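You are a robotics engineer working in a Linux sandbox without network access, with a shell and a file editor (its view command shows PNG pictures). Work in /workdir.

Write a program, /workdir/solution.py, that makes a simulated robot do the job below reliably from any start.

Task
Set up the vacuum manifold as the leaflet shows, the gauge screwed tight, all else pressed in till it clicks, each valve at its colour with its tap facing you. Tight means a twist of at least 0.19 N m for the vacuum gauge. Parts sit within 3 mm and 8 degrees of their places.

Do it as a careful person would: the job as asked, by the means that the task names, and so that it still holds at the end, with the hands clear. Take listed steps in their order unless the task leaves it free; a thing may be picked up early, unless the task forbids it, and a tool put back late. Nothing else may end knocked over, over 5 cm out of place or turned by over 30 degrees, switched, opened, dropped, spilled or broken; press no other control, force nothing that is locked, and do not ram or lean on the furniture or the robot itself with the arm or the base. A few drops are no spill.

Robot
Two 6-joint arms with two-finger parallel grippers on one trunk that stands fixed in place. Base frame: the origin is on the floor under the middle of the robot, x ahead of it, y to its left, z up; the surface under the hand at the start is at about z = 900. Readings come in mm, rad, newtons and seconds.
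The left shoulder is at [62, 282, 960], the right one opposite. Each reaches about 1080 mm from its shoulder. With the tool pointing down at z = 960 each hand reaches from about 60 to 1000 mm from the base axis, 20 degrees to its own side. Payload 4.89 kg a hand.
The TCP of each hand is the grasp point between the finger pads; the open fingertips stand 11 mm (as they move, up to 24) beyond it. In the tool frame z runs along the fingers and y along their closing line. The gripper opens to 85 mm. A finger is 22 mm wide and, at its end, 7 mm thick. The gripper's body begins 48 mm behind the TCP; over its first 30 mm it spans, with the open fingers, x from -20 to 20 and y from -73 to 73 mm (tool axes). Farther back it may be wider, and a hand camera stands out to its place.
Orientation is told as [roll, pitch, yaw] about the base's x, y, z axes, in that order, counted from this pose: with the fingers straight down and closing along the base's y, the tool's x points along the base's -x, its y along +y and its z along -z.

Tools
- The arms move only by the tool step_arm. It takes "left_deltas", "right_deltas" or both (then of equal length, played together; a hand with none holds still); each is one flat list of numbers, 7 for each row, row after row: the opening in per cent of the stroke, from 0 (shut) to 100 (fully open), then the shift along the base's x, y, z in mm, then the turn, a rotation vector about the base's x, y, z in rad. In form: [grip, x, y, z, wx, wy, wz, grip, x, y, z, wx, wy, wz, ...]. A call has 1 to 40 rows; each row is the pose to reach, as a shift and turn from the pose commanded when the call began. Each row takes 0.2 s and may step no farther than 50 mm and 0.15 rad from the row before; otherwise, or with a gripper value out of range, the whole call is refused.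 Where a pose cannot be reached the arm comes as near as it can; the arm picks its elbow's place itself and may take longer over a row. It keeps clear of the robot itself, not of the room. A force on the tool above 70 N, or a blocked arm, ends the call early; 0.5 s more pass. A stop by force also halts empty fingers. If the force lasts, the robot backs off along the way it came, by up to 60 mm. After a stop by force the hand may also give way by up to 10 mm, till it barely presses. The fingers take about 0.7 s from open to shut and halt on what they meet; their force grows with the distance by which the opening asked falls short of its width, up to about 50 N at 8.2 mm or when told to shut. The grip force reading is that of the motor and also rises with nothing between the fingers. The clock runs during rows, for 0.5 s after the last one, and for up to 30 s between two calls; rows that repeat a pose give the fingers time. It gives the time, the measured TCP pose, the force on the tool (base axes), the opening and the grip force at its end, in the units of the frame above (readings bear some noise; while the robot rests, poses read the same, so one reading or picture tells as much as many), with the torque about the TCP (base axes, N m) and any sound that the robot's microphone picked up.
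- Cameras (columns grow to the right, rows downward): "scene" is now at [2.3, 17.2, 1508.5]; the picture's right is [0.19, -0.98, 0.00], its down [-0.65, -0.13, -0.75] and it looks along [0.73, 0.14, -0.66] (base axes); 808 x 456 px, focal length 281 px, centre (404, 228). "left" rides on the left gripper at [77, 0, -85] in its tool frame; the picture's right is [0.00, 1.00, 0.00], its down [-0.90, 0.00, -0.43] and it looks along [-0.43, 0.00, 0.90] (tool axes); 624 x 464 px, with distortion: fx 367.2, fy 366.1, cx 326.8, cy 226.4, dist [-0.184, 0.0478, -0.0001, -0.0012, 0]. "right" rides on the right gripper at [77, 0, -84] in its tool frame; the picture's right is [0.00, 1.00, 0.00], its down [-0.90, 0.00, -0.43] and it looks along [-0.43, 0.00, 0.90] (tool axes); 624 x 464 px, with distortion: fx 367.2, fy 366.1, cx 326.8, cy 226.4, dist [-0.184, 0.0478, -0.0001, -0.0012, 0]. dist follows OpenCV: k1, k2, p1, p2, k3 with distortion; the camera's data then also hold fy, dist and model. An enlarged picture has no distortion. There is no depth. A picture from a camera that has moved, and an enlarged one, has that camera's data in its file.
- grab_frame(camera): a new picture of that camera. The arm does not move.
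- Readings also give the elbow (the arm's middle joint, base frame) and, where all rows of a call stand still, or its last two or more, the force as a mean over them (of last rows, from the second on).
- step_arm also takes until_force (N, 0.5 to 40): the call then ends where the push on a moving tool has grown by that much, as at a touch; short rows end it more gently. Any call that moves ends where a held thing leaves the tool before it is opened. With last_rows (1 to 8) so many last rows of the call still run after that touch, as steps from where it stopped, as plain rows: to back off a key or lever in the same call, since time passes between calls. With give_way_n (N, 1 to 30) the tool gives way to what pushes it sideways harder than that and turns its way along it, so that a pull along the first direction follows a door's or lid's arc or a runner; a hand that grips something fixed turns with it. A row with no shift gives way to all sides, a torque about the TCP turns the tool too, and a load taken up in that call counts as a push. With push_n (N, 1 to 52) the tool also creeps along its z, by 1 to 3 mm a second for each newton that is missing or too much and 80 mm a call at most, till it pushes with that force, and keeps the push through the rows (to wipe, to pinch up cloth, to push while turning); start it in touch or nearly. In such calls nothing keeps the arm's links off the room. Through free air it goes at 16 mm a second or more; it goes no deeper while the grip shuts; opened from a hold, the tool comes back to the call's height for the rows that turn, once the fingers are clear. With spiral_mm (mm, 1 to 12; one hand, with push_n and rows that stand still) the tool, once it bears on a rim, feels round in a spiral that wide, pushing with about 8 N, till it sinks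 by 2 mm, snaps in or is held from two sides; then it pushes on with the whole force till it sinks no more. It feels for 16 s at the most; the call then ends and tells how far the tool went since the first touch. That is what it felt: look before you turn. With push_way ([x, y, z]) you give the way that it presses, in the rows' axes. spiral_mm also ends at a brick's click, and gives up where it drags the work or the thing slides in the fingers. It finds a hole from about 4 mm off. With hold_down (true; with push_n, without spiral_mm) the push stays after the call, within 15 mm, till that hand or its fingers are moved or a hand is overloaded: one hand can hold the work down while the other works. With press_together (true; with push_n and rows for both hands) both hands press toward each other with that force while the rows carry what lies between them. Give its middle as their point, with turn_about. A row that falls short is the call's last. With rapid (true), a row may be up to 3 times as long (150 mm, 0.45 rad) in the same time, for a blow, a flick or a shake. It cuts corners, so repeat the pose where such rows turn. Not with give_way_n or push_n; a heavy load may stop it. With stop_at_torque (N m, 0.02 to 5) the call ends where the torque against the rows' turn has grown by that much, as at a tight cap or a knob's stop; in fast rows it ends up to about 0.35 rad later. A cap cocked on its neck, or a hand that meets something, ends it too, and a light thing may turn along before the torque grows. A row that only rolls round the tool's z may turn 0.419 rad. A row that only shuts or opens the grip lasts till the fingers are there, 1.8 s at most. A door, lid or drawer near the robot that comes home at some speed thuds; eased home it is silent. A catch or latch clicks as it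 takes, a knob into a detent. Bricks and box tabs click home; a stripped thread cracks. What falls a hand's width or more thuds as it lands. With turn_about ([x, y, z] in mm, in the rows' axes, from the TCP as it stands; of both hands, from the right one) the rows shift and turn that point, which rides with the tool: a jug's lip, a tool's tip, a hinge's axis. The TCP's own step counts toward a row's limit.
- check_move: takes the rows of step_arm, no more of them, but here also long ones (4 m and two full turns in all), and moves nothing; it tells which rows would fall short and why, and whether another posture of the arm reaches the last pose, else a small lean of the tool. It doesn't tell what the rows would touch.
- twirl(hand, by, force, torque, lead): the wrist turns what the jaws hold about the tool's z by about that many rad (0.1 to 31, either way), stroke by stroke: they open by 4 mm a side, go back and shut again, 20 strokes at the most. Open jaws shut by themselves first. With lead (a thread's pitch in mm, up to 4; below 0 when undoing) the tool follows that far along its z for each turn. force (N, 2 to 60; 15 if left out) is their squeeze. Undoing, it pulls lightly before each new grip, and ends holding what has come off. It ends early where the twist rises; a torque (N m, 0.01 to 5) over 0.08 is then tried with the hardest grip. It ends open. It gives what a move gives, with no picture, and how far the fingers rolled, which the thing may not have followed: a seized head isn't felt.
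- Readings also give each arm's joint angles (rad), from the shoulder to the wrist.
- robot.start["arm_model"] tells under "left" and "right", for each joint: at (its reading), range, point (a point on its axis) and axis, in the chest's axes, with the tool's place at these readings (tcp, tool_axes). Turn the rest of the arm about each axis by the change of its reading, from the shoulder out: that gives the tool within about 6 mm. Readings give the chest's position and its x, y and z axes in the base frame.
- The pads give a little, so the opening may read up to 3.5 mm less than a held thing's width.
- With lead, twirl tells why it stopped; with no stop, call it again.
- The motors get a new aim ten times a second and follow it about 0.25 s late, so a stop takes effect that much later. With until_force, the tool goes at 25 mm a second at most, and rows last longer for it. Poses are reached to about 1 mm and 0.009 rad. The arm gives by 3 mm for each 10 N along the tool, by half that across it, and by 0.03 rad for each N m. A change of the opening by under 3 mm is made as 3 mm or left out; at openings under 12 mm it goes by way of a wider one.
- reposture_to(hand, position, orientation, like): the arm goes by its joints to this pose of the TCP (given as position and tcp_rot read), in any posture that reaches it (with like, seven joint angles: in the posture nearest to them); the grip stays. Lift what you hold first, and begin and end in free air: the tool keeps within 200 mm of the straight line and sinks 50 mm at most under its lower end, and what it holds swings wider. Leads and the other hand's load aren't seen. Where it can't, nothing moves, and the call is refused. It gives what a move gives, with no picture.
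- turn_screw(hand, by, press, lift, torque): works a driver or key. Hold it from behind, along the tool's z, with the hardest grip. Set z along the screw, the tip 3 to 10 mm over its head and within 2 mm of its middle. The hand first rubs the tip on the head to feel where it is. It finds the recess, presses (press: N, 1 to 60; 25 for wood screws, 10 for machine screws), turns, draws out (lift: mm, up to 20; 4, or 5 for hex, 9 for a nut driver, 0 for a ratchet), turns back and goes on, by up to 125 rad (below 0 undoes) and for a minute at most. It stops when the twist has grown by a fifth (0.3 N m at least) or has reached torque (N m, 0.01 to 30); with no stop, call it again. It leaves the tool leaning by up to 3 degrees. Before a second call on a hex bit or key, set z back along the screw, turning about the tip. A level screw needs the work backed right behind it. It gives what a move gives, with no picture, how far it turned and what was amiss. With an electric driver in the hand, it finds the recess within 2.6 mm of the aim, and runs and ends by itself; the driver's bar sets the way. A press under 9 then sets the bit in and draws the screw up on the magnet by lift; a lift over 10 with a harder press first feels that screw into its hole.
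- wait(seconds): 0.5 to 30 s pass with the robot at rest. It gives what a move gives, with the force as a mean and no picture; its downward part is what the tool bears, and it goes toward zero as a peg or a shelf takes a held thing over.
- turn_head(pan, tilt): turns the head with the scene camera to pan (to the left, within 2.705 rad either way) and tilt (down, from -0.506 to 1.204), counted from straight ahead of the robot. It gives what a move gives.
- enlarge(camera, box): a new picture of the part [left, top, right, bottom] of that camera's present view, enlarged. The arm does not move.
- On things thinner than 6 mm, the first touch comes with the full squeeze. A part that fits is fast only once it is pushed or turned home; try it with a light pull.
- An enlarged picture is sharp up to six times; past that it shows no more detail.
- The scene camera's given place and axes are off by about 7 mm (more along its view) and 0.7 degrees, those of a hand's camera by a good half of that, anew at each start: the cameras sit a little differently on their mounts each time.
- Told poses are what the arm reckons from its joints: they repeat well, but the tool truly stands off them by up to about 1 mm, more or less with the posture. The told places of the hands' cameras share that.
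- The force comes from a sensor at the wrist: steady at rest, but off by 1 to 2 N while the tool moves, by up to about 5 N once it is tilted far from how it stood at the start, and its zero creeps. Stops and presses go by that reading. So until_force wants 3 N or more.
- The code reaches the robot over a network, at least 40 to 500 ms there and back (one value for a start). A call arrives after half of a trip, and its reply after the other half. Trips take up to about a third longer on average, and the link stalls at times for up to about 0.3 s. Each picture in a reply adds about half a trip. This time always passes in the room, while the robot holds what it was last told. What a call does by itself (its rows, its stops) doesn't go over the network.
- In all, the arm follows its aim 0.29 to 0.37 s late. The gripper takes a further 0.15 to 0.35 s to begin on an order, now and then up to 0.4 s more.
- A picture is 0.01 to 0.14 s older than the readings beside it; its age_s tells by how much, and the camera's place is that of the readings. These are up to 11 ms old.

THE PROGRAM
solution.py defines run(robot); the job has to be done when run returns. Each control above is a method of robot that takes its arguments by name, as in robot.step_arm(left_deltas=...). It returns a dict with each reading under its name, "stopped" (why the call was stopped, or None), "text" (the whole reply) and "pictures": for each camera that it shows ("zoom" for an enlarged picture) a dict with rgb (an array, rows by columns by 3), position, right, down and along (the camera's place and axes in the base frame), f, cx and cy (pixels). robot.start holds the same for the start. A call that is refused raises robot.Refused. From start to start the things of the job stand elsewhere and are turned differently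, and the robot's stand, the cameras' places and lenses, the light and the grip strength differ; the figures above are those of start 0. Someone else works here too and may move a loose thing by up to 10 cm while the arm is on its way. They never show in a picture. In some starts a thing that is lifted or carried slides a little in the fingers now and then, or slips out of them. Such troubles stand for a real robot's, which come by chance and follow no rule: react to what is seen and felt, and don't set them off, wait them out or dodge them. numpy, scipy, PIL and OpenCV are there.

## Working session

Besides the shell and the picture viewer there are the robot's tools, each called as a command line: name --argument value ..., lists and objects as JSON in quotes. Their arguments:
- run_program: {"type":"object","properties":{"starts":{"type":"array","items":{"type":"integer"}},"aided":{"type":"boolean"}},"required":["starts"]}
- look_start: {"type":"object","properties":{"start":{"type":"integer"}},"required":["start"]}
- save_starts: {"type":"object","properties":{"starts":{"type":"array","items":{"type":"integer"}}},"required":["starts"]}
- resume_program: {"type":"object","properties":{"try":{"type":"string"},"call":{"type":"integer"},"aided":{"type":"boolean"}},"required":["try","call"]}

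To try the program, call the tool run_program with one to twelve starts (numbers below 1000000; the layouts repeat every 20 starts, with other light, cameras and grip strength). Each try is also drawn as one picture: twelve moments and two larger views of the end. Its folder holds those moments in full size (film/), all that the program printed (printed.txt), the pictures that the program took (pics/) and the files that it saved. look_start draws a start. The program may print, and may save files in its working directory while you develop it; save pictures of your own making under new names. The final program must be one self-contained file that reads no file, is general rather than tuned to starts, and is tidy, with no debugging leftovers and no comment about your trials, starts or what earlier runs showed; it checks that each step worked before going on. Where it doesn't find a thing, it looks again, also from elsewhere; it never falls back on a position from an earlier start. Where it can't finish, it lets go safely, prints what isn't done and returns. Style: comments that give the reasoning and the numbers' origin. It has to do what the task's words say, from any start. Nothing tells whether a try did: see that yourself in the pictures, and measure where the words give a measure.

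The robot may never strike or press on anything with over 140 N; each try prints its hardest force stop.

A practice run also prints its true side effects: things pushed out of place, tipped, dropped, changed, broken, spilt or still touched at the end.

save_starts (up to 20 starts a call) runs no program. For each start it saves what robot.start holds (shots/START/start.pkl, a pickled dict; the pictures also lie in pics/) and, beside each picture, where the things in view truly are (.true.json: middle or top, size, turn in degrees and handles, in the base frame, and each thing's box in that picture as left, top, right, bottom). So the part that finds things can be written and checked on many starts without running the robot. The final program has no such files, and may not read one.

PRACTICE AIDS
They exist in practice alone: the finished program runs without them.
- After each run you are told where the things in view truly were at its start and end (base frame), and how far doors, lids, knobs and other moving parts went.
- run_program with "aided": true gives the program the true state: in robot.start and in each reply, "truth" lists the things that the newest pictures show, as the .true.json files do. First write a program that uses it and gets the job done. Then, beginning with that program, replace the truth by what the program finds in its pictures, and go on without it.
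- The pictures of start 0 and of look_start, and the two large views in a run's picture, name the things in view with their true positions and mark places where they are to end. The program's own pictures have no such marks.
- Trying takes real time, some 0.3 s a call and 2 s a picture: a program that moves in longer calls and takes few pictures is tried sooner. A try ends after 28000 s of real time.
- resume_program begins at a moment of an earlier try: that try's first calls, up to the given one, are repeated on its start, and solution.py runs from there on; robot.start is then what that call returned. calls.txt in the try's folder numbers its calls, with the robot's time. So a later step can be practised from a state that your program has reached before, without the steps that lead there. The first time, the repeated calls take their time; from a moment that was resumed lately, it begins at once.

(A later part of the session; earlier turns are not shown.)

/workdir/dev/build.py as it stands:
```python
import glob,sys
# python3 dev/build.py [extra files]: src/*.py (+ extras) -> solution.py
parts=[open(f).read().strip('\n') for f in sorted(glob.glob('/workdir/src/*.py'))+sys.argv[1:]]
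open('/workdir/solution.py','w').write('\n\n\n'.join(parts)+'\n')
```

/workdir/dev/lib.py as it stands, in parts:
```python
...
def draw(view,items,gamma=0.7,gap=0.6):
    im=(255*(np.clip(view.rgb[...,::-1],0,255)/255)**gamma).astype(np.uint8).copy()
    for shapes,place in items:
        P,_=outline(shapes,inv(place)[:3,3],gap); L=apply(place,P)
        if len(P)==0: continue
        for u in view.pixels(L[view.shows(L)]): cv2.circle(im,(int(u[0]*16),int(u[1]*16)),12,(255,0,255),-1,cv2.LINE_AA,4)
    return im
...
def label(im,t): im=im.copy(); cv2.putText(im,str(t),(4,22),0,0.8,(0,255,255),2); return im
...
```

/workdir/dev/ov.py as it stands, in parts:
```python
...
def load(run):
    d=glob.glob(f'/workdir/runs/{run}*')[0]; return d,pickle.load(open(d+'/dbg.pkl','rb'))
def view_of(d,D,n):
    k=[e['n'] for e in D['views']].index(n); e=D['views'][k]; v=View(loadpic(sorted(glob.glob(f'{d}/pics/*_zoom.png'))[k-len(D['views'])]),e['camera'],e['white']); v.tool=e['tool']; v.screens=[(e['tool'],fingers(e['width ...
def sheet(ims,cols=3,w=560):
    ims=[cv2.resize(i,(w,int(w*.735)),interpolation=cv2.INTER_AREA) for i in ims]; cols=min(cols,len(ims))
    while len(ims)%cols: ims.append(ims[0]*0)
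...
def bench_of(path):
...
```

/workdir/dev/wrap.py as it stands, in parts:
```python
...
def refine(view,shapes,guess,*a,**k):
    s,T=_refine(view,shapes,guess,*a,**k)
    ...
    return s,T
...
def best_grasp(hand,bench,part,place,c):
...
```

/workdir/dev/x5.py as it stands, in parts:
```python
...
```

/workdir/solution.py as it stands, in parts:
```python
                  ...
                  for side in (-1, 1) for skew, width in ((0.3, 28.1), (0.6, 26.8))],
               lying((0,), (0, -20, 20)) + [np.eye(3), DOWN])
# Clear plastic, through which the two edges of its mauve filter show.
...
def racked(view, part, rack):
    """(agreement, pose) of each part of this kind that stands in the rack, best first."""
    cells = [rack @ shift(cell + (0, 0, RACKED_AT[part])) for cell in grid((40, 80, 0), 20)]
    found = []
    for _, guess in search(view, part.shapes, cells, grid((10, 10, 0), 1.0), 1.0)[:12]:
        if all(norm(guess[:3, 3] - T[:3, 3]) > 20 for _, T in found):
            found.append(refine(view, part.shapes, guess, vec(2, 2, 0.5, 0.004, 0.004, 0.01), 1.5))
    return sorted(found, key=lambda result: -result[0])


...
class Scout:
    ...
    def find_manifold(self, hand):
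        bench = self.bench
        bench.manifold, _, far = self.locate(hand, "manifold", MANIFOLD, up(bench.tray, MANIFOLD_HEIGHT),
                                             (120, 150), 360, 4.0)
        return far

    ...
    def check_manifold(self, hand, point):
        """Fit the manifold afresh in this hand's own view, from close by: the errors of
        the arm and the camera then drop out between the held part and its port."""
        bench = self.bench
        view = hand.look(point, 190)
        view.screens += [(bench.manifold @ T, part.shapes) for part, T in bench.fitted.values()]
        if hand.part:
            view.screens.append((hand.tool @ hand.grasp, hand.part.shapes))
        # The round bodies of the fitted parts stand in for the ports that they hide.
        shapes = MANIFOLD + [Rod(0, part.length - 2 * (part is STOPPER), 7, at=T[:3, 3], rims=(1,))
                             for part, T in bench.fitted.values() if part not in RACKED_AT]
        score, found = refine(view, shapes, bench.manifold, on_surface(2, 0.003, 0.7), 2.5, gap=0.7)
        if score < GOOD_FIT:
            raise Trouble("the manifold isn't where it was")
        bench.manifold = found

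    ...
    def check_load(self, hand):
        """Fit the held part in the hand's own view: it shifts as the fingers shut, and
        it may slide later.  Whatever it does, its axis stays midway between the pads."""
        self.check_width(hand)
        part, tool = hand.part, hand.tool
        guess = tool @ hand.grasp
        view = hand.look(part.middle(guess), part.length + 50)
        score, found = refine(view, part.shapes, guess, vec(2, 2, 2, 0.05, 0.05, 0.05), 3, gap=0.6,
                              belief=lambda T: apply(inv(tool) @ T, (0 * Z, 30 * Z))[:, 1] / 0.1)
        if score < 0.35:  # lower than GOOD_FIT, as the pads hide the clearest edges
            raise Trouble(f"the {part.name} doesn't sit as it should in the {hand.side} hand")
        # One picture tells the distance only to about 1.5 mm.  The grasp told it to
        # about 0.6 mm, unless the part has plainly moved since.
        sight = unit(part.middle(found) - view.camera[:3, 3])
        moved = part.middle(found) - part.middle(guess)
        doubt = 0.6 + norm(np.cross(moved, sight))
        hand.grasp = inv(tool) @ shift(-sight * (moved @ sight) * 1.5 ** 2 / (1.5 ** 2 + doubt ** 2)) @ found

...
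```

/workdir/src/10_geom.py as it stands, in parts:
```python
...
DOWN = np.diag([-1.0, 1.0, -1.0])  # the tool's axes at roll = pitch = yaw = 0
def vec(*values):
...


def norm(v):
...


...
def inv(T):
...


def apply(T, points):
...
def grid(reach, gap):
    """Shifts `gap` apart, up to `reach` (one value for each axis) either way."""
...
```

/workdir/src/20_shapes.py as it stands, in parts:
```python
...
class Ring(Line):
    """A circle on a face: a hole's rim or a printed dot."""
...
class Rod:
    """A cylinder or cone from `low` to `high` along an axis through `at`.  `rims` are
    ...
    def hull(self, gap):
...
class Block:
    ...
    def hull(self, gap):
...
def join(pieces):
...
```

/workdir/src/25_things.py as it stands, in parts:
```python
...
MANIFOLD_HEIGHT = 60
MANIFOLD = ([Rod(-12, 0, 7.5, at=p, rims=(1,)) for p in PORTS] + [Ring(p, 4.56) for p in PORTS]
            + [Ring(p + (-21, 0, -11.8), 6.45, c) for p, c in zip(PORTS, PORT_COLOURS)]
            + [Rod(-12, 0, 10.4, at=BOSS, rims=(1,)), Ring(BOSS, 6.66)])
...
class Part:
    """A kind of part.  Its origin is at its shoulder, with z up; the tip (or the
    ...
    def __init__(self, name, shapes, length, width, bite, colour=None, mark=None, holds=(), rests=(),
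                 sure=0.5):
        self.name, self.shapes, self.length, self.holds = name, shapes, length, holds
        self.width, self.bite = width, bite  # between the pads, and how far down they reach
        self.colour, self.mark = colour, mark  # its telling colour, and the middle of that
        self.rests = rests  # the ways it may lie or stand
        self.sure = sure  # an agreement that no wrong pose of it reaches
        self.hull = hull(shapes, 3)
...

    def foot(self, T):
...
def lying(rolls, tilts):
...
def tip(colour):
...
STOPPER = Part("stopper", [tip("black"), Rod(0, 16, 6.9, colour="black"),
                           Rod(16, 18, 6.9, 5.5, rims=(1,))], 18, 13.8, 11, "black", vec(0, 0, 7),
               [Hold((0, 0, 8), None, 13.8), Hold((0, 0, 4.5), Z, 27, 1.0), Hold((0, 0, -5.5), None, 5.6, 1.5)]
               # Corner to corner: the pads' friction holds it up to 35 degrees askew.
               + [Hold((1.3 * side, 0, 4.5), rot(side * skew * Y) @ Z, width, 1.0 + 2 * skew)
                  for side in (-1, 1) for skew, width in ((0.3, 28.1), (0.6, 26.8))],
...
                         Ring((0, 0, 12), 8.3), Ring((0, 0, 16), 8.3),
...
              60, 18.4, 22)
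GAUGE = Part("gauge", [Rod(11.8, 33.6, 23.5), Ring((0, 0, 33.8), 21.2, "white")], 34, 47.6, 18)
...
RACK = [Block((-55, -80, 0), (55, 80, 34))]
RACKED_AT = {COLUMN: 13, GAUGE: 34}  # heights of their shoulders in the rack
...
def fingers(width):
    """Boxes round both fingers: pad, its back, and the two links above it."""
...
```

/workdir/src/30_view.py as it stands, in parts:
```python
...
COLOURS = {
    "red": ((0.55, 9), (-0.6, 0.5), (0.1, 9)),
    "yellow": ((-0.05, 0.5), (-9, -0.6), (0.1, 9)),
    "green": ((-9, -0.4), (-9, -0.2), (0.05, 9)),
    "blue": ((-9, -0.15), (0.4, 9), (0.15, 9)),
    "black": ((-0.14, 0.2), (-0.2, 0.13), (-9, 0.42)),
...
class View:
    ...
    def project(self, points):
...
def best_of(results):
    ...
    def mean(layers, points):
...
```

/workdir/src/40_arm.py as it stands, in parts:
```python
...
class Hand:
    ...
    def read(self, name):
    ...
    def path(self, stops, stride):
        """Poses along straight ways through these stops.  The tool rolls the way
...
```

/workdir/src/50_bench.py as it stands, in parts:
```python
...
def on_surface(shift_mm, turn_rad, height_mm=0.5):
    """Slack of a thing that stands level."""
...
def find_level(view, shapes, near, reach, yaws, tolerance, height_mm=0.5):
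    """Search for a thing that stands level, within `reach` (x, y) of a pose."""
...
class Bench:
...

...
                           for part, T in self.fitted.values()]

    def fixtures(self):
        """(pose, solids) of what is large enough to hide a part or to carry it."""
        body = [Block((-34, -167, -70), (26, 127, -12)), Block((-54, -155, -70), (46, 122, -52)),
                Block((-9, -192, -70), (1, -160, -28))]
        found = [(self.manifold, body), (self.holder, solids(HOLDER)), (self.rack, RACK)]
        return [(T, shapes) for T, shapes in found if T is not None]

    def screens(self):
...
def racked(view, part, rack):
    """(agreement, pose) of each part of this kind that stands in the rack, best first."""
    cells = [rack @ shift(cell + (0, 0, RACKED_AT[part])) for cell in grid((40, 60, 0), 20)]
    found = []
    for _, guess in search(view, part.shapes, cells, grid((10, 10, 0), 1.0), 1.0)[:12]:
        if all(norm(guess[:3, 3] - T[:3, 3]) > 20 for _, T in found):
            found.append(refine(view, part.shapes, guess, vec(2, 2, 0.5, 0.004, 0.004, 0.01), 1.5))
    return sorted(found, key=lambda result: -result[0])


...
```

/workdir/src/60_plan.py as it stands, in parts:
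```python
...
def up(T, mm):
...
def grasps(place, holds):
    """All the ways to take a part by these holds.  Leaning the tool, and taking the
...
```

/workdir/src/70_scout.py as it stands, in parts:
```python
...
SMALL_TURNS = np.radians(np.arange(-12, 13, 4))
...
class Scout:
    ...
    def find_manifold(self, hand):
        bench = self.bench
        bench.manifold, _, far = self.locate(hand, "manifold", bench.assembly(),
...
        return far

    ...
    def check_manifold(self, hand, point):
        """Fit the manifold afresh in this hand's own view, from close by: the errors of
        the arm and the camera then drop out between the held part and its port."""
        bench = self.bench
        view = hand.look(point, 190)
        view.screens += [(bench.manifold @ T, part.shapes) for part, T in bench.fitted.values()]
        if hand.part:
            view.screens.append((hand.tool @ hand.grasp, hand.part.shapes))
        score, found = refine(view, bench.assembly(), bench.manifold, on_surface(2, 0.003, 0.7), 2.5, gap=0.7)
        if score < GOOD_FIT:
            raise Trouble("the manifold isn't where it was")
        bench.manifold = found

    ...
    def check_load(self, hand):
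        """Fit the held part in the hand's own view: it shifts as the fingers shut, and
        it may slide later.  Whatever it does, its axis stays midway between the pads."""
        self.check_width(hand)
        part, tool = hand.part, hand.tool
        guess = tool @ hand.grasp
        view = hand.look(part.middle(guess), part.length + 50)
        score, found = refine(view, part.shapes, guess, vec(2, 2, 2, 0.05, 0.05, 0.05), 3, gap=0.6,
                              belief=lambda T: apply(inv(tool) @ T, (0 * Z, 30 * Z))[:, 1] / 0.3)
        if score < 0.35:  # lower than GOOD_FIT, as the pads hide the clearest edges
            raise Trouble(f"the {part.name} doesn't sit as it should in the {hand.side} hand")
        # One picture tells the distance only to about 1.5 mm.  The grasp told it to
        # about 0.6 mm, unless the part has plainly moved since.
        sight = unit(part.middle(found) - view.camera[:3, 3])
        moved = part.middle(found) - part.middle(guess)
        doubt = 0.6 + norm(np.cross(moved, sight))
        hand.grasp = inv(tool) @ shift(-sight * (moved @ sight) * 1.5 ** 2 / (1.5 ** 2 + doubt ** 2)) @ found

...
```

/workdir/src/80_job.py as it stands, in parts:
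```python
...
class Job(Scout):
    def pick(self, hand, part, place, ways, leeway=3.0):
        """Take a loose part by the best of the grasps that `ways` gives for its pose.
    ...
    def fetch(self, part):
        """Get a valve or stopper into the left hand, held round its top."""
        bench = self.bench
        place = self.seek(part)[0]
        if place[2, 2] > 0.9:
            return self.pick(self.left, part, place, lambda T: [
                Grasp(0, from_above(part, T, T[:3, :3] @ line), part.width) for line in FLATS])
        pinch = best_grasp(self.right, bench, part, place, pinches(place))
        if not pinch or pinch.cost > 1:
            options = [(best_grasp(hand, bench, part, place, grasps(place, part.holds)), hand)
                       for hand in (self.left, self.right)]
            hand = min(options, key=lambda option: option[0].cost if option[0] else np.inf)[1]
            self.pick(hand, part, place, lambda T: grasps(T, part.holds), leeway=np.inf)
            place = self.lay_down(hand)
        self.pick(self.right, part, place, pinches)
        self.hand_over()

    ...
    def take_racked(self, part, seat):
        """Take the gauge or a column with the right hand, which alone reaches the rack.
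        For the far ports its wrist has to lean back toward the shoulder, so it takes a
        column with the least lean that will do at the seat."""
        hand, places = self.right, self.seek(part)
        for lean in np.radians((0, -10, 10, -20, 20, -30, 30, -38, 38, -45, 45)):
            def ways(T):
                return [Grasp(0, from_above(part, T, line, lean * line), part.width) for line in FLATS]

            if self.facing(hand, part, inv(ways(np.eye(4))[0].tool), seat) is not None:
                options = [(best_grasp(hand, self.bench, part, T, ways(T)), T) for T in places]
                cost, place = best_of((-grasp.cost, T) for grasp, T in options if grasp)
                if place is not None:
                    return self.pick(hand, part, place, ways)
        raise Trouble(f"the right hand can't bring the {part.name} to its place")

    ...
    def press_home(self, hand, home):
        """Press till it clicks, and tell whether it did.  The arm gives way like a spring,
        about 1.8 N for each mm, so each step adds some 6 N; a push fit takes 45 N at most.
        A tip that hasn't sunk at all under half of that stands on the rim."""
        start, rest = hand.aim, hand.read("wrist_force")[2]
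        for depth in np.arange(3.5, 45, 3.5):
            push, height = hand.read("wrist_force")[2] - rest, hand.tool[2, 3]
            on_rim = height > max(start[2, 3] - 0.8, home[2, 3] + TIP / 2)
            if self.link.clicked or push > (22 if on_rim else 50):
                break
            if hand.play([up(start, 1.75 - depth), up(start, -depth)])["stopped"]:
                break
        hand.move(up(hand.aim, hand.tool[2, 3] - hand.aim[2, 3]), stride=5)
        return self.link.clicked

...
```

```bash
cd /workdir && cat > dev/sub.py <<'EOF'
def sub(p,a,b):
    p='/workdir/src/'+p if '/' not in p else p
    s=open(p).read(); assert s.count(a)==1,(p,a[:60],s.count(a)); open(p,'w').write(s.replace(a,b))
EOF
cat > /tmp/e.py <<'EOF'
exec(open('/workdir/dev/sub.py').read())
sub('25_things.py','''        self.hull = hull(shapes, 3)
''','''        self.hull = hull(shapes, 3)
        self.trunk = max((s for s in shapes if isinstance(s, Rod)), key=lambda rod: rod.high - rod.low)
''')
sub('25_things.py','''               lying((0,), (0, -20, 20)) + [np.eye(3), DOWN])''','''               lying((0,), (0, -20, 20)) + [np.eye(3), DOWN], 0.58)''')
sub('25_things.py','''# Clear plastic, through which the two edges of its mauve filter show.
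COLUMN = Part("column", [tip(None), Rod(0, 5, 6, 9.5, rims=(0,)), Rod(5, 58, 9.5, rims=(0,), clear=2),
                         Ring((0, 0, 12), 8.3), Ring((0, 0, 16), 8.3), Rod(58, 60, 11.2), Ring((0, 0, 60), 8.3)],
              60, 18.4, 22)''','''# Clear plastic, through which the two edges of its mauve filter show.  The thin lip
# round its mouth is seen, but the pads shut on the tube as if it weren't there.
COLUMN = Part("column", [tip(None), Rod(0, 5, 6, 9.5, rims=(0,)), Rod(5, 60, 9.5, rims=(0,), clear=2),
                         Ring((0, 0, 12), 8.3), Ring((0, 0, 16), 8.3),
                         Ring((0, 0, 58), 11.2), Ring((0, 0, 60), 11.2), Ring((0, 0, 60), 8.3)],
              60, 18.4, 22)''')
sub('50_bench.py','''    def fixtures(self):''','''    def assembly(self):
        """The manifold's shapes, with the round trunks of the parts that are on it."""
        return MANIFOLD + [Rod(part.trunk.low, part.trunk.high, part.trunk.radii[0], at=T[:3, 3], rims=(1,))
                           for part, T in self.fitted.values()]

    def fixtures(self):''')
sub('50_bench.py','grid((40, 80, 0), 20)','grid((40, 60, 0), 20)')
sub('70_scout.py','''"manifold", MANIFOLD, up(bench.tray, MANIFOLD_HEIGHT),
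                                             (120, 150), 360, 4.0)''','''"manifold", bench.assembly(),
                                             up(bench.tray, MANIFOLD_HEIGHT), (120, 150), 360, 4.0)''')
sub('70_scout.py','''        # The round bodies of the fitted parts stand in for the ports that they hide.
        shapes = MANIFOLD + [Rod(0, part.length - 2 * (part is STOPPER), 7, at=T[:3, 3], rims=(1,))
                             for part, T in bench.fitted.values() if part not in RACKED_AT]
        score, found = refine(view, shapes, bench.manifold,''','''        score, found = refine(view, bench.assembly(), bench.manifold,''')
sub('70_scout.py','[:, 1] / 0.1)','[:, 1] / 0.3)')
EOF
python3 /tmp/e.py && cat > dev/t_asm.py <<'EOF'
import sys; sys.argv=sys.argv[:1]
exec(open('/workdir/dev/ov.py').read())
for run in ('019_start51','019_start53','019_start40'):
    d,D=load(run); dumps=sorted((int(os.path.basename(p)[1:-4]),p) for p in glob.glob(d+'/s*.pkl') if os.path.basename(p)[1].isdigit())
    out=[]
    for f in D['fits']:
        if f['who'] in('check_manifold','locate') and f['name'] in (None,'manifold') and f['n']>55:
            b=bench_of([p for n,p in dumps if n<=f['n']][-1]); v=view_of(d,D,f['n']); v.camera=f['camera']
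            if f['who']=='check_manifold':
                v.screens+=[(b.manifold@T,p.shapes) for p,T in b.fitted.values()]
                s,T=refine(v,b.assembly(),f['guess'],on_surface(2,.003,.7),2.5,gap=.7)
            else:
                w=view_of(d,D,f['n']-1); _,P=find_level(w,b.assembly(),up(b.tray,60),(120,150),SMALL_TURNS,3,4.0)
                s,T=refine(v,b.assembly(),P,on_surface(3,.02,4.),2.5,gap=1.5)
            out.append(f"{f['who'][0]}{f['n']}:{f['score']:.2f}>{s:.2f}({norm(T[:3,3]-f['T'][:3,3]):.1f})")
    print(run,' '.join(out))
    out=[]
    for f in D['fits']:
        if f['name']=='column' and f['who'] in('check_load','check_seat','find_again'):
            v=view_of(d,D,f['n']); v.camera=f['camera']; v.screens=[(v.tool,fingers(v.e['width']-1.2))]
            sl=dict(check_load=vec(2,2,2,.05,.05,.05),check_seat=vec(.3,.3,2,.01,.01,.1),find_again=vec(3,3,.7,.004,.004,.01))[f['who']]
            s,T=refine(v,COLUMN.shapes,f['guess'],sl,3,gap=.6,belief=(lambda T:apply(inv(v.tool)@T,(0*Z,30*Z))[:,1]/.3) if f['who']=='check_load' else lambda T:[])
            out.append(f"{f['who'][6:8]}{f['n']}:{f['score']:.2f}>{s:.2f}({norm(T[:3,3]-f['T'][:3,3]):.1f})")
    print('  col',' '.join(out))
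EOF
python3 dev/t_asm.py
```

```text
019_start51 c93:0.73>0.50(0.0) c104:0.75>0.66(0.1) c143:0.76>0.73(0.3) c154:0.65>0.53(0.3) c192:0.76>0.43(0.0) c203:0.74>0.66(0.1) c215:0.72>0.51(0.0) c225:0.74>0.65(0.7) c266:0.77>0.64(0.0) c276:0.68>0.61(0.2) c288:0.67>0.50(0.2) c298:0.64>0.58(0.5) c311:0.76>0.76(0.1) c321:0.71>0.69(0.3) c332:0.62>0.55(0.1) c340:0.58>0.60(0.2) c352:0.65>0.64(0.2) c358:0.64>0.61(0.2) c370:0.70>0.67(0.3) c388:0.70>0.65(0.2)
  col ga302:0.55>0.43(0.8) lo310:0.48>0.61(4.5) se322:0.37>0.56(1.1) ga324:0.71>0.53(1.4) lo331:0.59>0.62(1.4) se341:0.62>0.72(0.9) ga343:0.73>0.56(1.2) lo351:0.59>0.73(0.8) se359:0.59>0.69(1.3) ga361:0.76>0.57(1.5) lo369:0.67>0.73(4.6) se389:0.63>0.71(1.1)
019_start53 c58:0.82>0.63(0.0) l87:0.47>0.49(0.5) l130:0.48>0.50(0.4) l154:0.46>0.48(0.5) c230:0.71>0.66(0.0) c239:0.76>0.68(0.1) c262:0.73>0.69(0.2) c273:0.63>0.52(1.7) c310:0.72>0.43(0.0) c322:0.76>0.65(0.1) c360:0.70>0.48(0.0) c373:0.69>0.62(0.1) c412:0.76>0.49(0.1) c422:0.67>0.61(0.3) c434:0.67>0.45(0.1) c445:0.61>0.56(0.3) l460:0.30>0.50(0.2) l463:0.28>0.40(0.3) l466:0.32>0.50(0.4) l469:0.31>0.51(0.3) l472:0.30>0.42(0.2) l475:0.32>0.51(0.2) l478:0.32>0.52(0.3) l481:0.30>0.42(0.3) l484:0.33>0.50(0.3) l487:0.32>0.51(0.6) l490:0.30>0.42(0.2) l493:0.32>0.50(0.2) l496:0.33>0.52(0.4) l499:0.29>0.41(0.2) l502:0.32>0.50(0.2)
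  col ga449:0.43>0.42(0.3) lo456:0.33>0.54(4.3)
019_start40 c59:0.88>0.65(0.0) c98:0.78>0.72(0.0) c107:0.78>0.72(0.1) c130:0.79>0.73(0.2) c140:0.69>0.56(0.2) c177:0.78>0.48(0.1) c188:0.79>0.67(0.0) c200:0.73>0.55(0.0) c211:0.72>0.64(0.1) c223:0.77>0.47(0.1) c234:0.76>0.68(0.1) c271:0.71>0.56(0.1) c283:0.70>0.59(0.2) l291:0.33>0.49(0.3) l294:0.31>0.54(0.3) l297:0.34>0.60(0.2) l300:0.32>0.48(0.1) l303:0.32>0.56(0.3) l306:0.35>0.60(0.2) l309:0.33>0.49(0.4) l312:0.32>0.55(0.3) l315:0.34>0.60(0.4) l318:0.33>0.49(0.2) l321:0.33>0.56(0.2) l324:0.34>0.60(0.3) l327:0.34>0.49(0.1) l330:0.32>0.55(0.3) l333:0.34>0.60(0.4)
  col ga287:0.02>0.02(1.2)
```

```bash
cd /workdir && cat > /tmp/e.py <<'EOF'
exec(open('/workdir/dev/sub.py').read())
sub('80_job.py','''        A tip that hasn't sunk at all under half of that stands on the rim."""''','''        A tip that hasn't sunk at all under half of that stands on the rim.  The click may
        come a millimetre or two short of home, so a light push is made firm after it."""''')
sub('80_job.py','''            if self.link.clicked or push > (22 if on_rim else 50):''','''            if push > (18 if self.link.clicked else 22 if on_rim else 50):''')
sub('80_job.py','''            options = [(best_grasp(hand, bench, part, place, grasps(place, part.holds)), hand)
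                       for hand in (self.left, self.right)]
            hand = min(options, key=lambda option: option[0].cost if option[0] else np.inf)[1]
''','''            by_left = best_grasp(self.left, bench, part, place, grasps(place, part.holds))
            hand = self.left if by_left else self.right
''')
sub('80_job.py','''                options = [(best_grasp(hand, self.bench, part, T, ways(T)), T) for T in places]
                cost, place = best_of((-grasp.cost, T) for grasp, T in options if grasp)
                if place is not None:
                    return self.pick(hand, part, place, ways)
''','''                for place in places:
                    if best_grasp(hand, self.bench, part, place, ways(place)):
                        return self.pick(hand, part, place, ways)
''')
EOF
python3 /tmp/e.py && python3 dev/build.py dev/wrap.py dev/x5.py && python3 -c "
import json;print(json.load(open('/workdir/shots/0/pics/000_scene.true.json')))" | cut -c1-900
```

```text
{'time_s': 0.0, 'things': [{'name': 'vacuum gauge', 'centre': [657.0, -248.0, 950.0], 'size': [48.0, 48.0, 43.0], 'yaw': -90.0, 'tilt': 0, 'foot_top_z': [929.0, 972.0], 'box': [534, 227, 554, 244]}, {'name': 'luer stopper', 'centre': [635.0, 515.0, 911.0], 'size': [14.0, 14.0, 27.0], 'yaw': 25.0, 'tilt': 90, 'foot_top_z': [904.0, 918.0]}, {'name': 'luer stopper', 'centre': [709.0, 73.0, 911.0], 'size': [14.0, 14.0, 27.0], 'yaw': -106.0, 'tilt': 90, 'foot_top_z': [904.0, 918.0]}, {'name': 'red luer valve', 'centre': [661.0, 306.0, 912.0], 'size': [22.0, 27.0, 41.0], 'yaw': -45.0, 'tilt': 91, 'foot_top_z': [898.0, 927.0], 'box': [355, 217, 364, 226]}, {'name': 'yellow luer valve', 'centre': [617.0, 465.0, 931.0], 'size': [22.0, 27.0, 41.0], 'yaw': -90.0, 'tilt': 0, 'foot_top_z': [911.0, 952.0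], 'box': [302, 213, 310, 224]}, {'name': 'green luer valve', 'centre': [687.0, 465.0, 931.0], 'siz
```

run_program --starts '[0,11]' --aided true

```text
start 0: the program ran to its end; ended at 127 s after 63 calls; force stops 0; side effects: none; picture: runs/021_start0/film.png
truly, at the start (base frame, mm): vacuum gauge middle [657.0, -248.0, 950.0], turned -90.0 degrees; luer stopper middle [635.0, 515.0, 911.0], turned 25.0 degrees; luer stopper middle [709.0, 73.0, 911.0], turned -106.0 degrees; red luer valve middle [661.0, 306.0, 912.0], turned -45.0 degrees; yellow luer valve middle [617.0, 465.0, 931.0], turned -90.0 degrees; green luer valve middle [687.0, 465.0, 931.0], turned -90.0 degrees; blue luer valve middle [557.0, 349.0, 912.0], turned 72.0 degrees; binding column middle [622.0, -140.0, 942.0], turned -90.0 degrees; binding column middle [622.0, -190.0, 942.0], turned -90.0 degrees; binding column middle [692.0, -140.0, 942.0], turned -90.0 degrees; binding column middle [692.0, -190.0, 942.0], turned -90.0 degrees; vacuum manifold middle [607.0, 108.0, 934.0], turned -90.0 degrees; valve holder middle [657.0, 410.0, 912.0], turned -90.0 degrees; manifold tray middle [657.0, 110.0, 906.0], turned -90.0 degrees
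truly, at the end (base frame, mm): vacuum gauge middle [558.0, -140.0, 925.0], turned -93.0 degrees; luer stopper middle [636.0, 513.0, 911.0], turned -60.0 degrees; luer stopper middle [707.0, 74.0, 911.0], turned 162.0 degrees; red luer valve middle [661.0, 306.0, 912.0], turned -45.0 degrees; yellow luer valve middle [617.0, 465.0, 931.0], turned -90.0 degrees; green luer valve middle [687.0, 465.0, 931.0], turned -90.0 degrees; blue luer valve middle [557.0, 349.0, 912.0], turned 72.0 degrees; binding column middle [657.0, -220.0, 972.0], turned -78.0 degrees; binding column middle [622.0, -190.0, 942.0], turned -90.0 degrees; binding column middle [747.0, -19.0, 938.0], turned -75.0 degrees; binding column middle [461.0, 4.0, 909.0], turned -41.0 degrees; column holder middle [657.0, -190.0, 921.0], turned -90.0 degrees; vacuum manifold middle [607.0, 108.0, 934.0], turned -90.0 degrees; valve holder middle [657.0, 410.0, 912.0], turned -90.0 degrees; manifold tray middle [657.0, 110.0, 906.0], turned -90.0 degrees
truly, parts that move: rear unit fourth drawer slides from 0 (shut) to 300 (open) mm: 0 at the start, 0 to 0 on the way, 0 at the end; film box flap turns from 0 (shut) to 120 (open) degrees: 16 at the start, 16 to 16 on the way, 16 at the end

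cpu 4

start 11: the program ran to its end; ended at 42 s after 25 calls; force stops 0; side effects: none; picture: runs/021_start11/film.png
truly, at the start (base frame, mm): vacuum gauge middle [757.0, -298.0, 950.0], turned -90.0 degrees; luer stopper middle [844.0, 402.0, 911.0], turned 49.0 degrees; luer stopper middle [798.0, 517.0, 907.0], turned 27.0 degrees; red luer valve middle [868.0, 313.0, 912.0], turned -149.0 degrees; yellow luer valve middle [717.0, 415.0, 931.0], turned -90.0 degrees; green luer valve middle [787.0, 415.0, 931.0], turned -90.0 degrees; blue luer valve middle [717.0, 360.0, 931.0], turned -90.0 degrees; binding column middle [722.0, -190.0, 942.0], turned -90.0 degrees; binding column middle [722.0, -240.0, 942.0], turned -90.0 degrees; binding column middle [792.0, -190.0, 942.0], turned -90.0 degrees; binding column middle [792.0, -240.0, 942.0], turned -90.0 degrees; valve holder middle [757.0, 360.0, 912.0], turned -90.0 degrees; vacuum manifold middle [707.0, 58.0, 934.0], turned -90.0 degrees
truly, at the end (base frame, mm): vacuum gauge middle [657.0, -189.0, 925.0], turned -88.0 degrees; luer stopper middle [843.0, 403.0, 911.0], turned 135.0 degrees; luer stopper middle [798.0, 517.0, 907.0], turned 27.0 degrees; red luer valve middle [868.0, 313.0, 912.0], turned -149.0 degrees; yellow luer valve middle [717.0, 415.0, 931.0], turned -90.0 degrees; green luer valve middle [787.0, 415.0, 931.0], turned -90.0 degrees; blue luer valve middle [717.0, 360.0, 931.0], turned -90.0 degrees; binding column middle [722.0, -190.0, 942.0], turned -90.0 degrees; binding column middle [722.0, -240.0, 942.0], turned -90.0 degrees; binding column middle [792.0, -190.0, 942.0], turned -90.0 degrees; binding column middle [792.0, -240.0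, 942.0], turned -90.0 degrees; column holder middle [757.0, -240.0, 921.0], turned -90.0 degrees; sealing film box middle [1125.0, -130.0, 962.0], turned 84.0 degrees; manifold tray middle [757.0, 60.0, 906.0], turned -90.0 degrees; vacuum manifold middle [707.0, 58.0, 934.0], turned -90.0 degrees; film box flap middle [1144.0, -132.0, 1037.0], turned to 16.0 degrees (shut 0.0, open 120.0)
truly, parts that move: rear unit fourth drawer slides from 0 (shut) to 300 (open) mm: 0 at the start, 0 to 0 on the way, 0 at the end; film box flap turns from 0 (shut) to 120 (open) degrees: 16 at the start, 16 to 16 on the way, 16 at the end
 25   41.5   !! the column isn't where it was
cpu 4
```

```bash
cd /workdir && grep -A1 "^[ 0-9.]* wide" runs/021_start0/log.txt | cut -c1-220; tail -22 runs/021_start11/log.txt | head -12 | cut -c1-200; python3 dev/ov.py 021 >/dev/null 2>&1; python3 - <<'EOF'
import sys; sys.argv=['x']
exec(open('/workdir/dev/ov.py').read())
d,D=load('021_start0'); ns=[e['n'] for e in D['views']][-8:]
ims=[label(draw(view_of(d,D,n),[]),n) for n in ns[1::2]]
d,D=load('021_start11'); n=D['views'][-1]['n']; v=view_of(d,D,n); f=D['fits'][-1]
ims+=[label(draw(v,[(COLUMN.shapes,inv(f['camera'])@f['T'])],gap=1),f"{n} {f['score']:.2f}"),label(draw(v,[]),n)]
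sheet(ims,3)
EOF
```

```text
 53  111.7 wide 53
 53  111.7 {'name': 'binding column', 'centre': [461.0, 4.0, 909.0], 'size': [19.0, 19.0, 69.0], 'yaw': -41.0, 'tilt': 90, 'foot_top_z': [896.0, 923.0]}
--
 56  116.0 wide 56
 56  116.0 {'name': 'binding column', 'centre': [461.0, 4.0, 909.0], 'size': [19.0, 19.0, 69.0], 'yaw': -41.0, 'tilt': 90, 'foot_top_z': [896.0, 923.0]}
--
 59  120.8 wide 59
 59  120.8 {'name': 'binding column', 'centre': [461.0, 4.0, 909.0], 'size': [19.0, 19.0, 69.0], 'yaw': -41.0, 'tilt': 90, 'foot_top_z': [896.0, 923.0]}
--
 62  125.1 wide 62
 62  125.1 {'name': 'binding column', 'centre': [461.0, 4.0, 909.0], 'size': [19.0, 19.0, 69.0], 'yaw': -41.0, 'tilt': 90, 'foot_top_z': [896.0, 923.0]}
 25   41.5   !! the column isn't where it was
Traceback (most recent call last):
  File "solution.py", line 1803, in run
    try: main(robot)
         ~~~~^^^^^^^
  File "solution.py", line 1813, in main
    j.take_racked(part,shift(BOSS) if part is GAUGE else up(shift(PORTS[4]),32))
    ~~~~~~~~~~~~~^^^^^^^^^^^^^^^^^^^^^^^^^^^^^^^^^^^^^^^^^^^^^^^^^^^^^^^^^^^^^^^
  File "solution.py", line 1742, in g
    try: r=f(self,*a,**k)
           ~^^^^^^^^^^^^^
  File "solution.py", line 1578, in take_racked
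```

View /workdir/v/a.png

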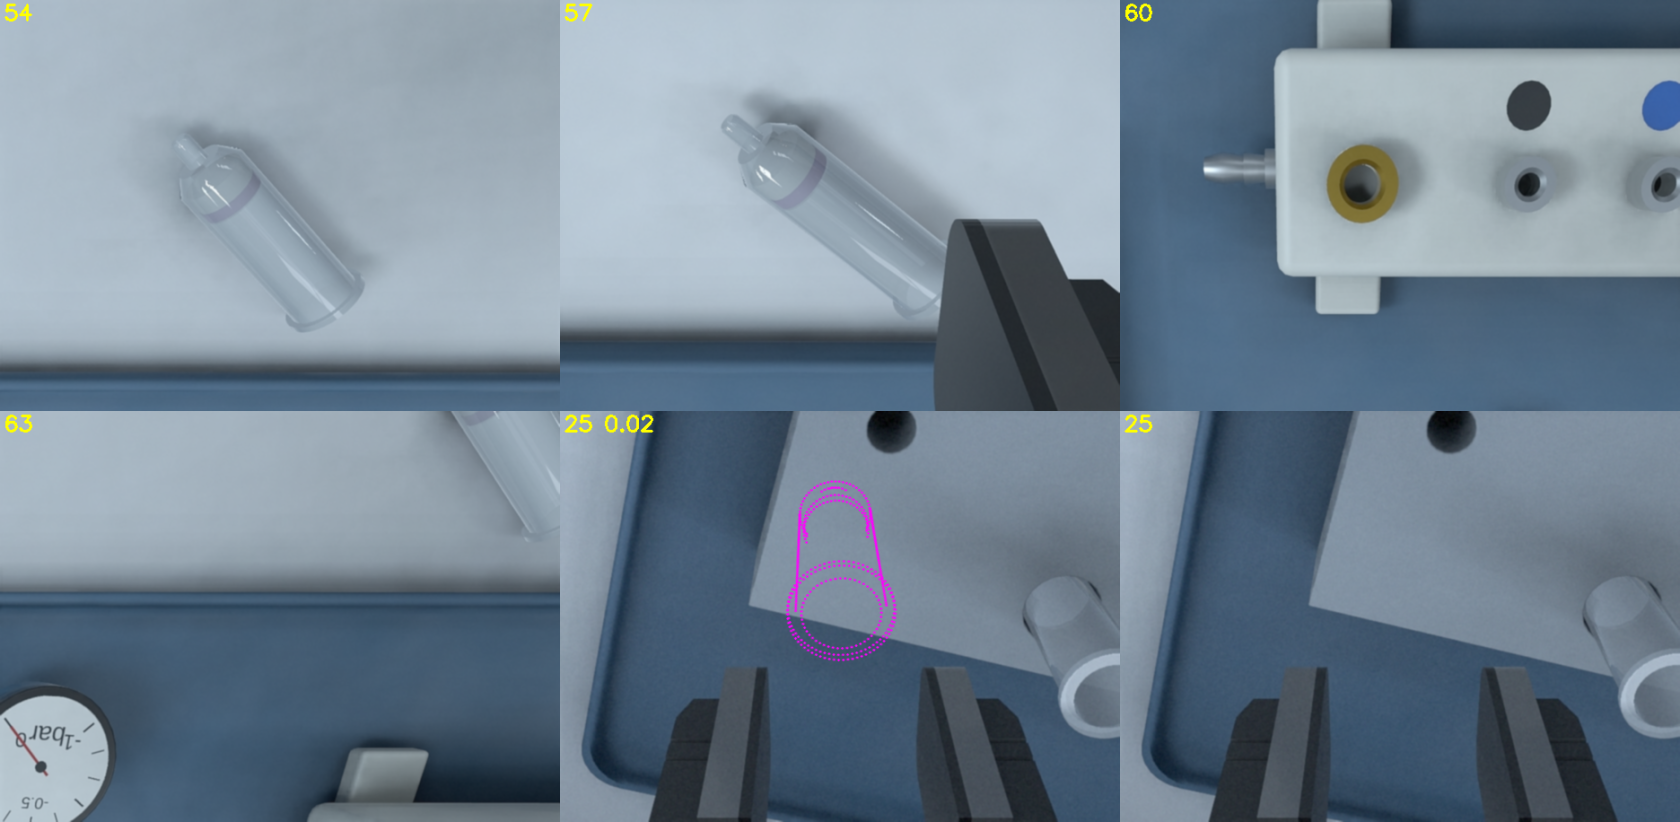

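```bash
cd /workdir && python3 - <<'EOF'
import sys; sys.argv=['x']
exec(open('/workdir/dev/ov.py').read())
ims=[]
for run in('021_start11','021_start0','019_start40','019_start53'):
    d,D=load(run); F=[f for f in D['fits'] if f['who']=='racked']; n=F[0]['n']; F=[f for f in F if f['n']==n]; v=view_of(d,D,n)
    rack=[f for f in D['fits'] if f['name']=='rack' and f['n']==n][0]['T']; v.camera=F[0]['camera']; v.screens.append((rack,RACK))
    R=racked(v,COLUMN,rack); print(run,[(round(s,2),apply(inv(rack),T[:3,3])[:2].round().tolist()) for s,T in R], [round(s,2) for s,T in racked(v,GAUGE,rack)])
    ims.append(label(draw(v,[(COLUMN.shapes,inv(v.camera)@T) for s,T in R if s>.3],gap=2),run))
sheet(ims,2,700)
EOF
```

```text
021_start11 [(0.69, [35.0, 50.0]), (0.69, [35.0, -0.0]), (0.67, [-35.0, 50.0]), (0.6, [-35.0, 0.0]), (0.23, [2.0, -45.0]), (0.21, [-2.0, -70.0]), (0.16, [16.0, -28.0]), (0.0, [30.0, -63.0])] [0.69, 0.15, 0.14, 0.12, 0.11, 0.09, 0.09]
021_start0 [(0.75, [35.0, -0.0]), (0.74, [35.0, 50.0]), (0.68, [-35.0, 50.0]), (0.66, [-35.0, 0.0]), (0.21, [5.0, -48.0]), (0.18, [-15.0, -58.0]), (0.14, [16.0, -28.0])] [0.75, 0.16, 0.11, 0.11, 0.09, 0.09]
019_start40 [(0.66, [35.0, 50.0]), (0.65, [35.0, 0.0]), (0.62, [-35.0, 50.0]), (0.57, [-35.0, 0.0]), (0.2, [-2.0, -70.0]), (0.19, [8.0, -49.0]), (0.15, [17.0, -28.0])] [0.7, 0.14, 0.14, 0.13, 0.11, 0.09, 0.09]
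019_start53 [(0.65, [35.0, -0.0]), (0.63, [35.0, 50.0]), (0.6, [-35.0, 50.0]), (0.56, [-35.0, -0.0]), (0.2, [10.0, -43.0]), (0.16, [-3.0, -70.0]), (0.0, [33.0, -55.0])] [0.68, 0.23, 0.12, 0.11, 0.1, 0.1, 0.09, 0.07]
```

View /workdir/v/a.png

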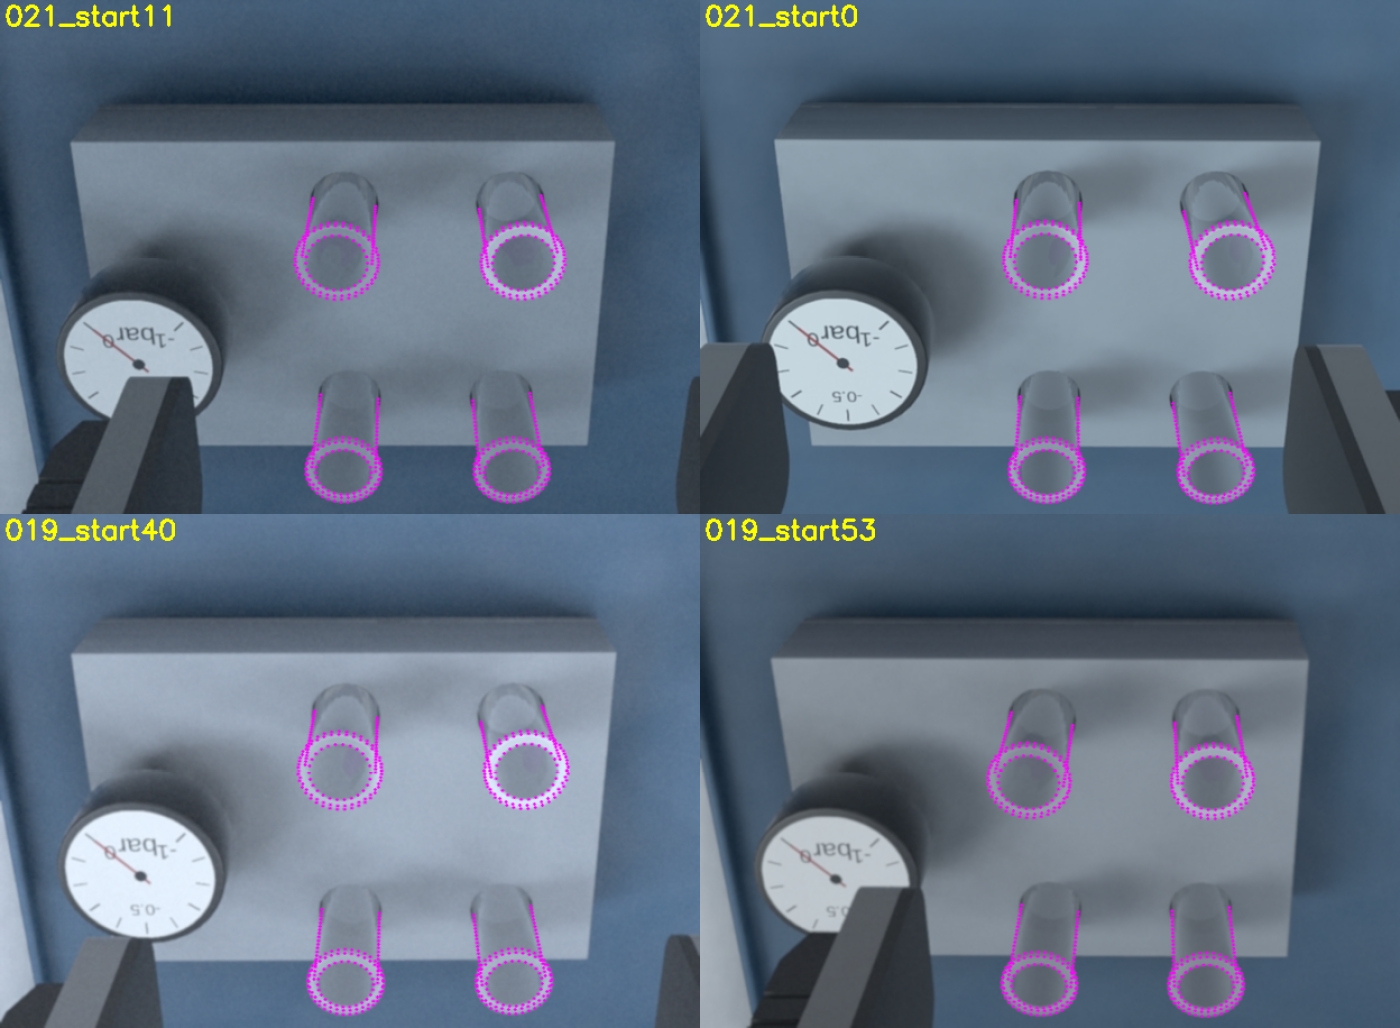

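```bash
cd /workdir && python3 - <<'EOF'
import sys; sys.argv=['x']
exec(open('/workdir/dev/ov.py').read())
d,D=load('021_start0')
F=[f for f in load('021_start11')[1]['fits'] if f['who']=='racked' and f['name']=='column']; print([(round(f['score'],2),f['T'][:2,3].round()) for f in F])
ims=[]
COLOURS['mauve']=((0.0,0.35),(0.03,0.4),(0.3,9))
for n in (53,56,59,62):
    v=view_of(d,D,n); im=draw(v,[]); ims.append(label(im,n))
    for p in [(657,-220,972-34.5+9+14),(747,-19,938-34.5+9+14),(461,4,909)]:
        u=v.project(np.array(p,float)); 
        if (u>10).all() and (u<v.size-10).all():
            x,y=u.astype(int); r=30 if p[2]<910 else 12; c=v.rgb[max(y-r,0):y+r,max(x-r,0):x+r].reshape(-1,3)/v.white; L=np.log(c+.02); rg,bg=L[:,0]-L[:,1],L[:,2]-L[:,1]; m=rg+bg; k=np.argsort(-m)[:25]
            print(n,p,'band',rg[k].mean().round(2),bg[k].mean().round(2),c[k].max(1).mean().round(2),'around',np.median(rg).round(2),np.median(bg).round(2))
for n in (56,59,62,53):
    v=view_of(d,D,n); L=np.log(v.rgb/v.white+.02); m=L[...,0]+L[...,2]-2*L[...,1]
    ims.append(cv2.cvtColor(np.clip(m*700+60,0,255).astype(np.uint8),cv2.COLOR_GRAY2BGR))
sheet(ims[1:4]+ims[4:7],3,620)
EOF
```

```text
[(0.67, array([ 723., -190.])), (0.69, array([ 793., -190.])), (0.69, array([ 793., -241.])), (0.89, array([ 788., -304.])), (0.6, array([ 723., -241.])), (0.22, array([ 756., -311.])), (0.23, array([ 761., -286.])), (0.16, array([ 774., -269.]))]
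53 (657, -220, 960.5) band 0.0 0.11 0.41 around -0.04 0.04
53 (747, -19, 926.5) band -0.04 0.05 0.14 around -0.06 0.03
53 (461, 4, 909) band 0.01 0.08 0.67 around -0.01 0.01
56 (657, -220, 960.5) band -0.06 0.11 0.08 around -0.11 0.06
56 (747, -19, 926.5) band -0.08 0.17 0.25 around -0.18 0.16
56 (461, 4, 909) band 0.01 0.09 0.61 around 0.0 -0.0
59 (657, -220, 960.5) band -0.01 0.1 0.47 around -0.04 0.03
59 (747, -19, 926.5) band -0.04 0.07 0.45 around -0.1 0.1
62 (657, -220, 960.5) band -0.02 0.1 0.39 around -0.04 0.04
62 (747, -19, 926.5) band -0.03 0.11 0.44 around -0.08 0.09
```

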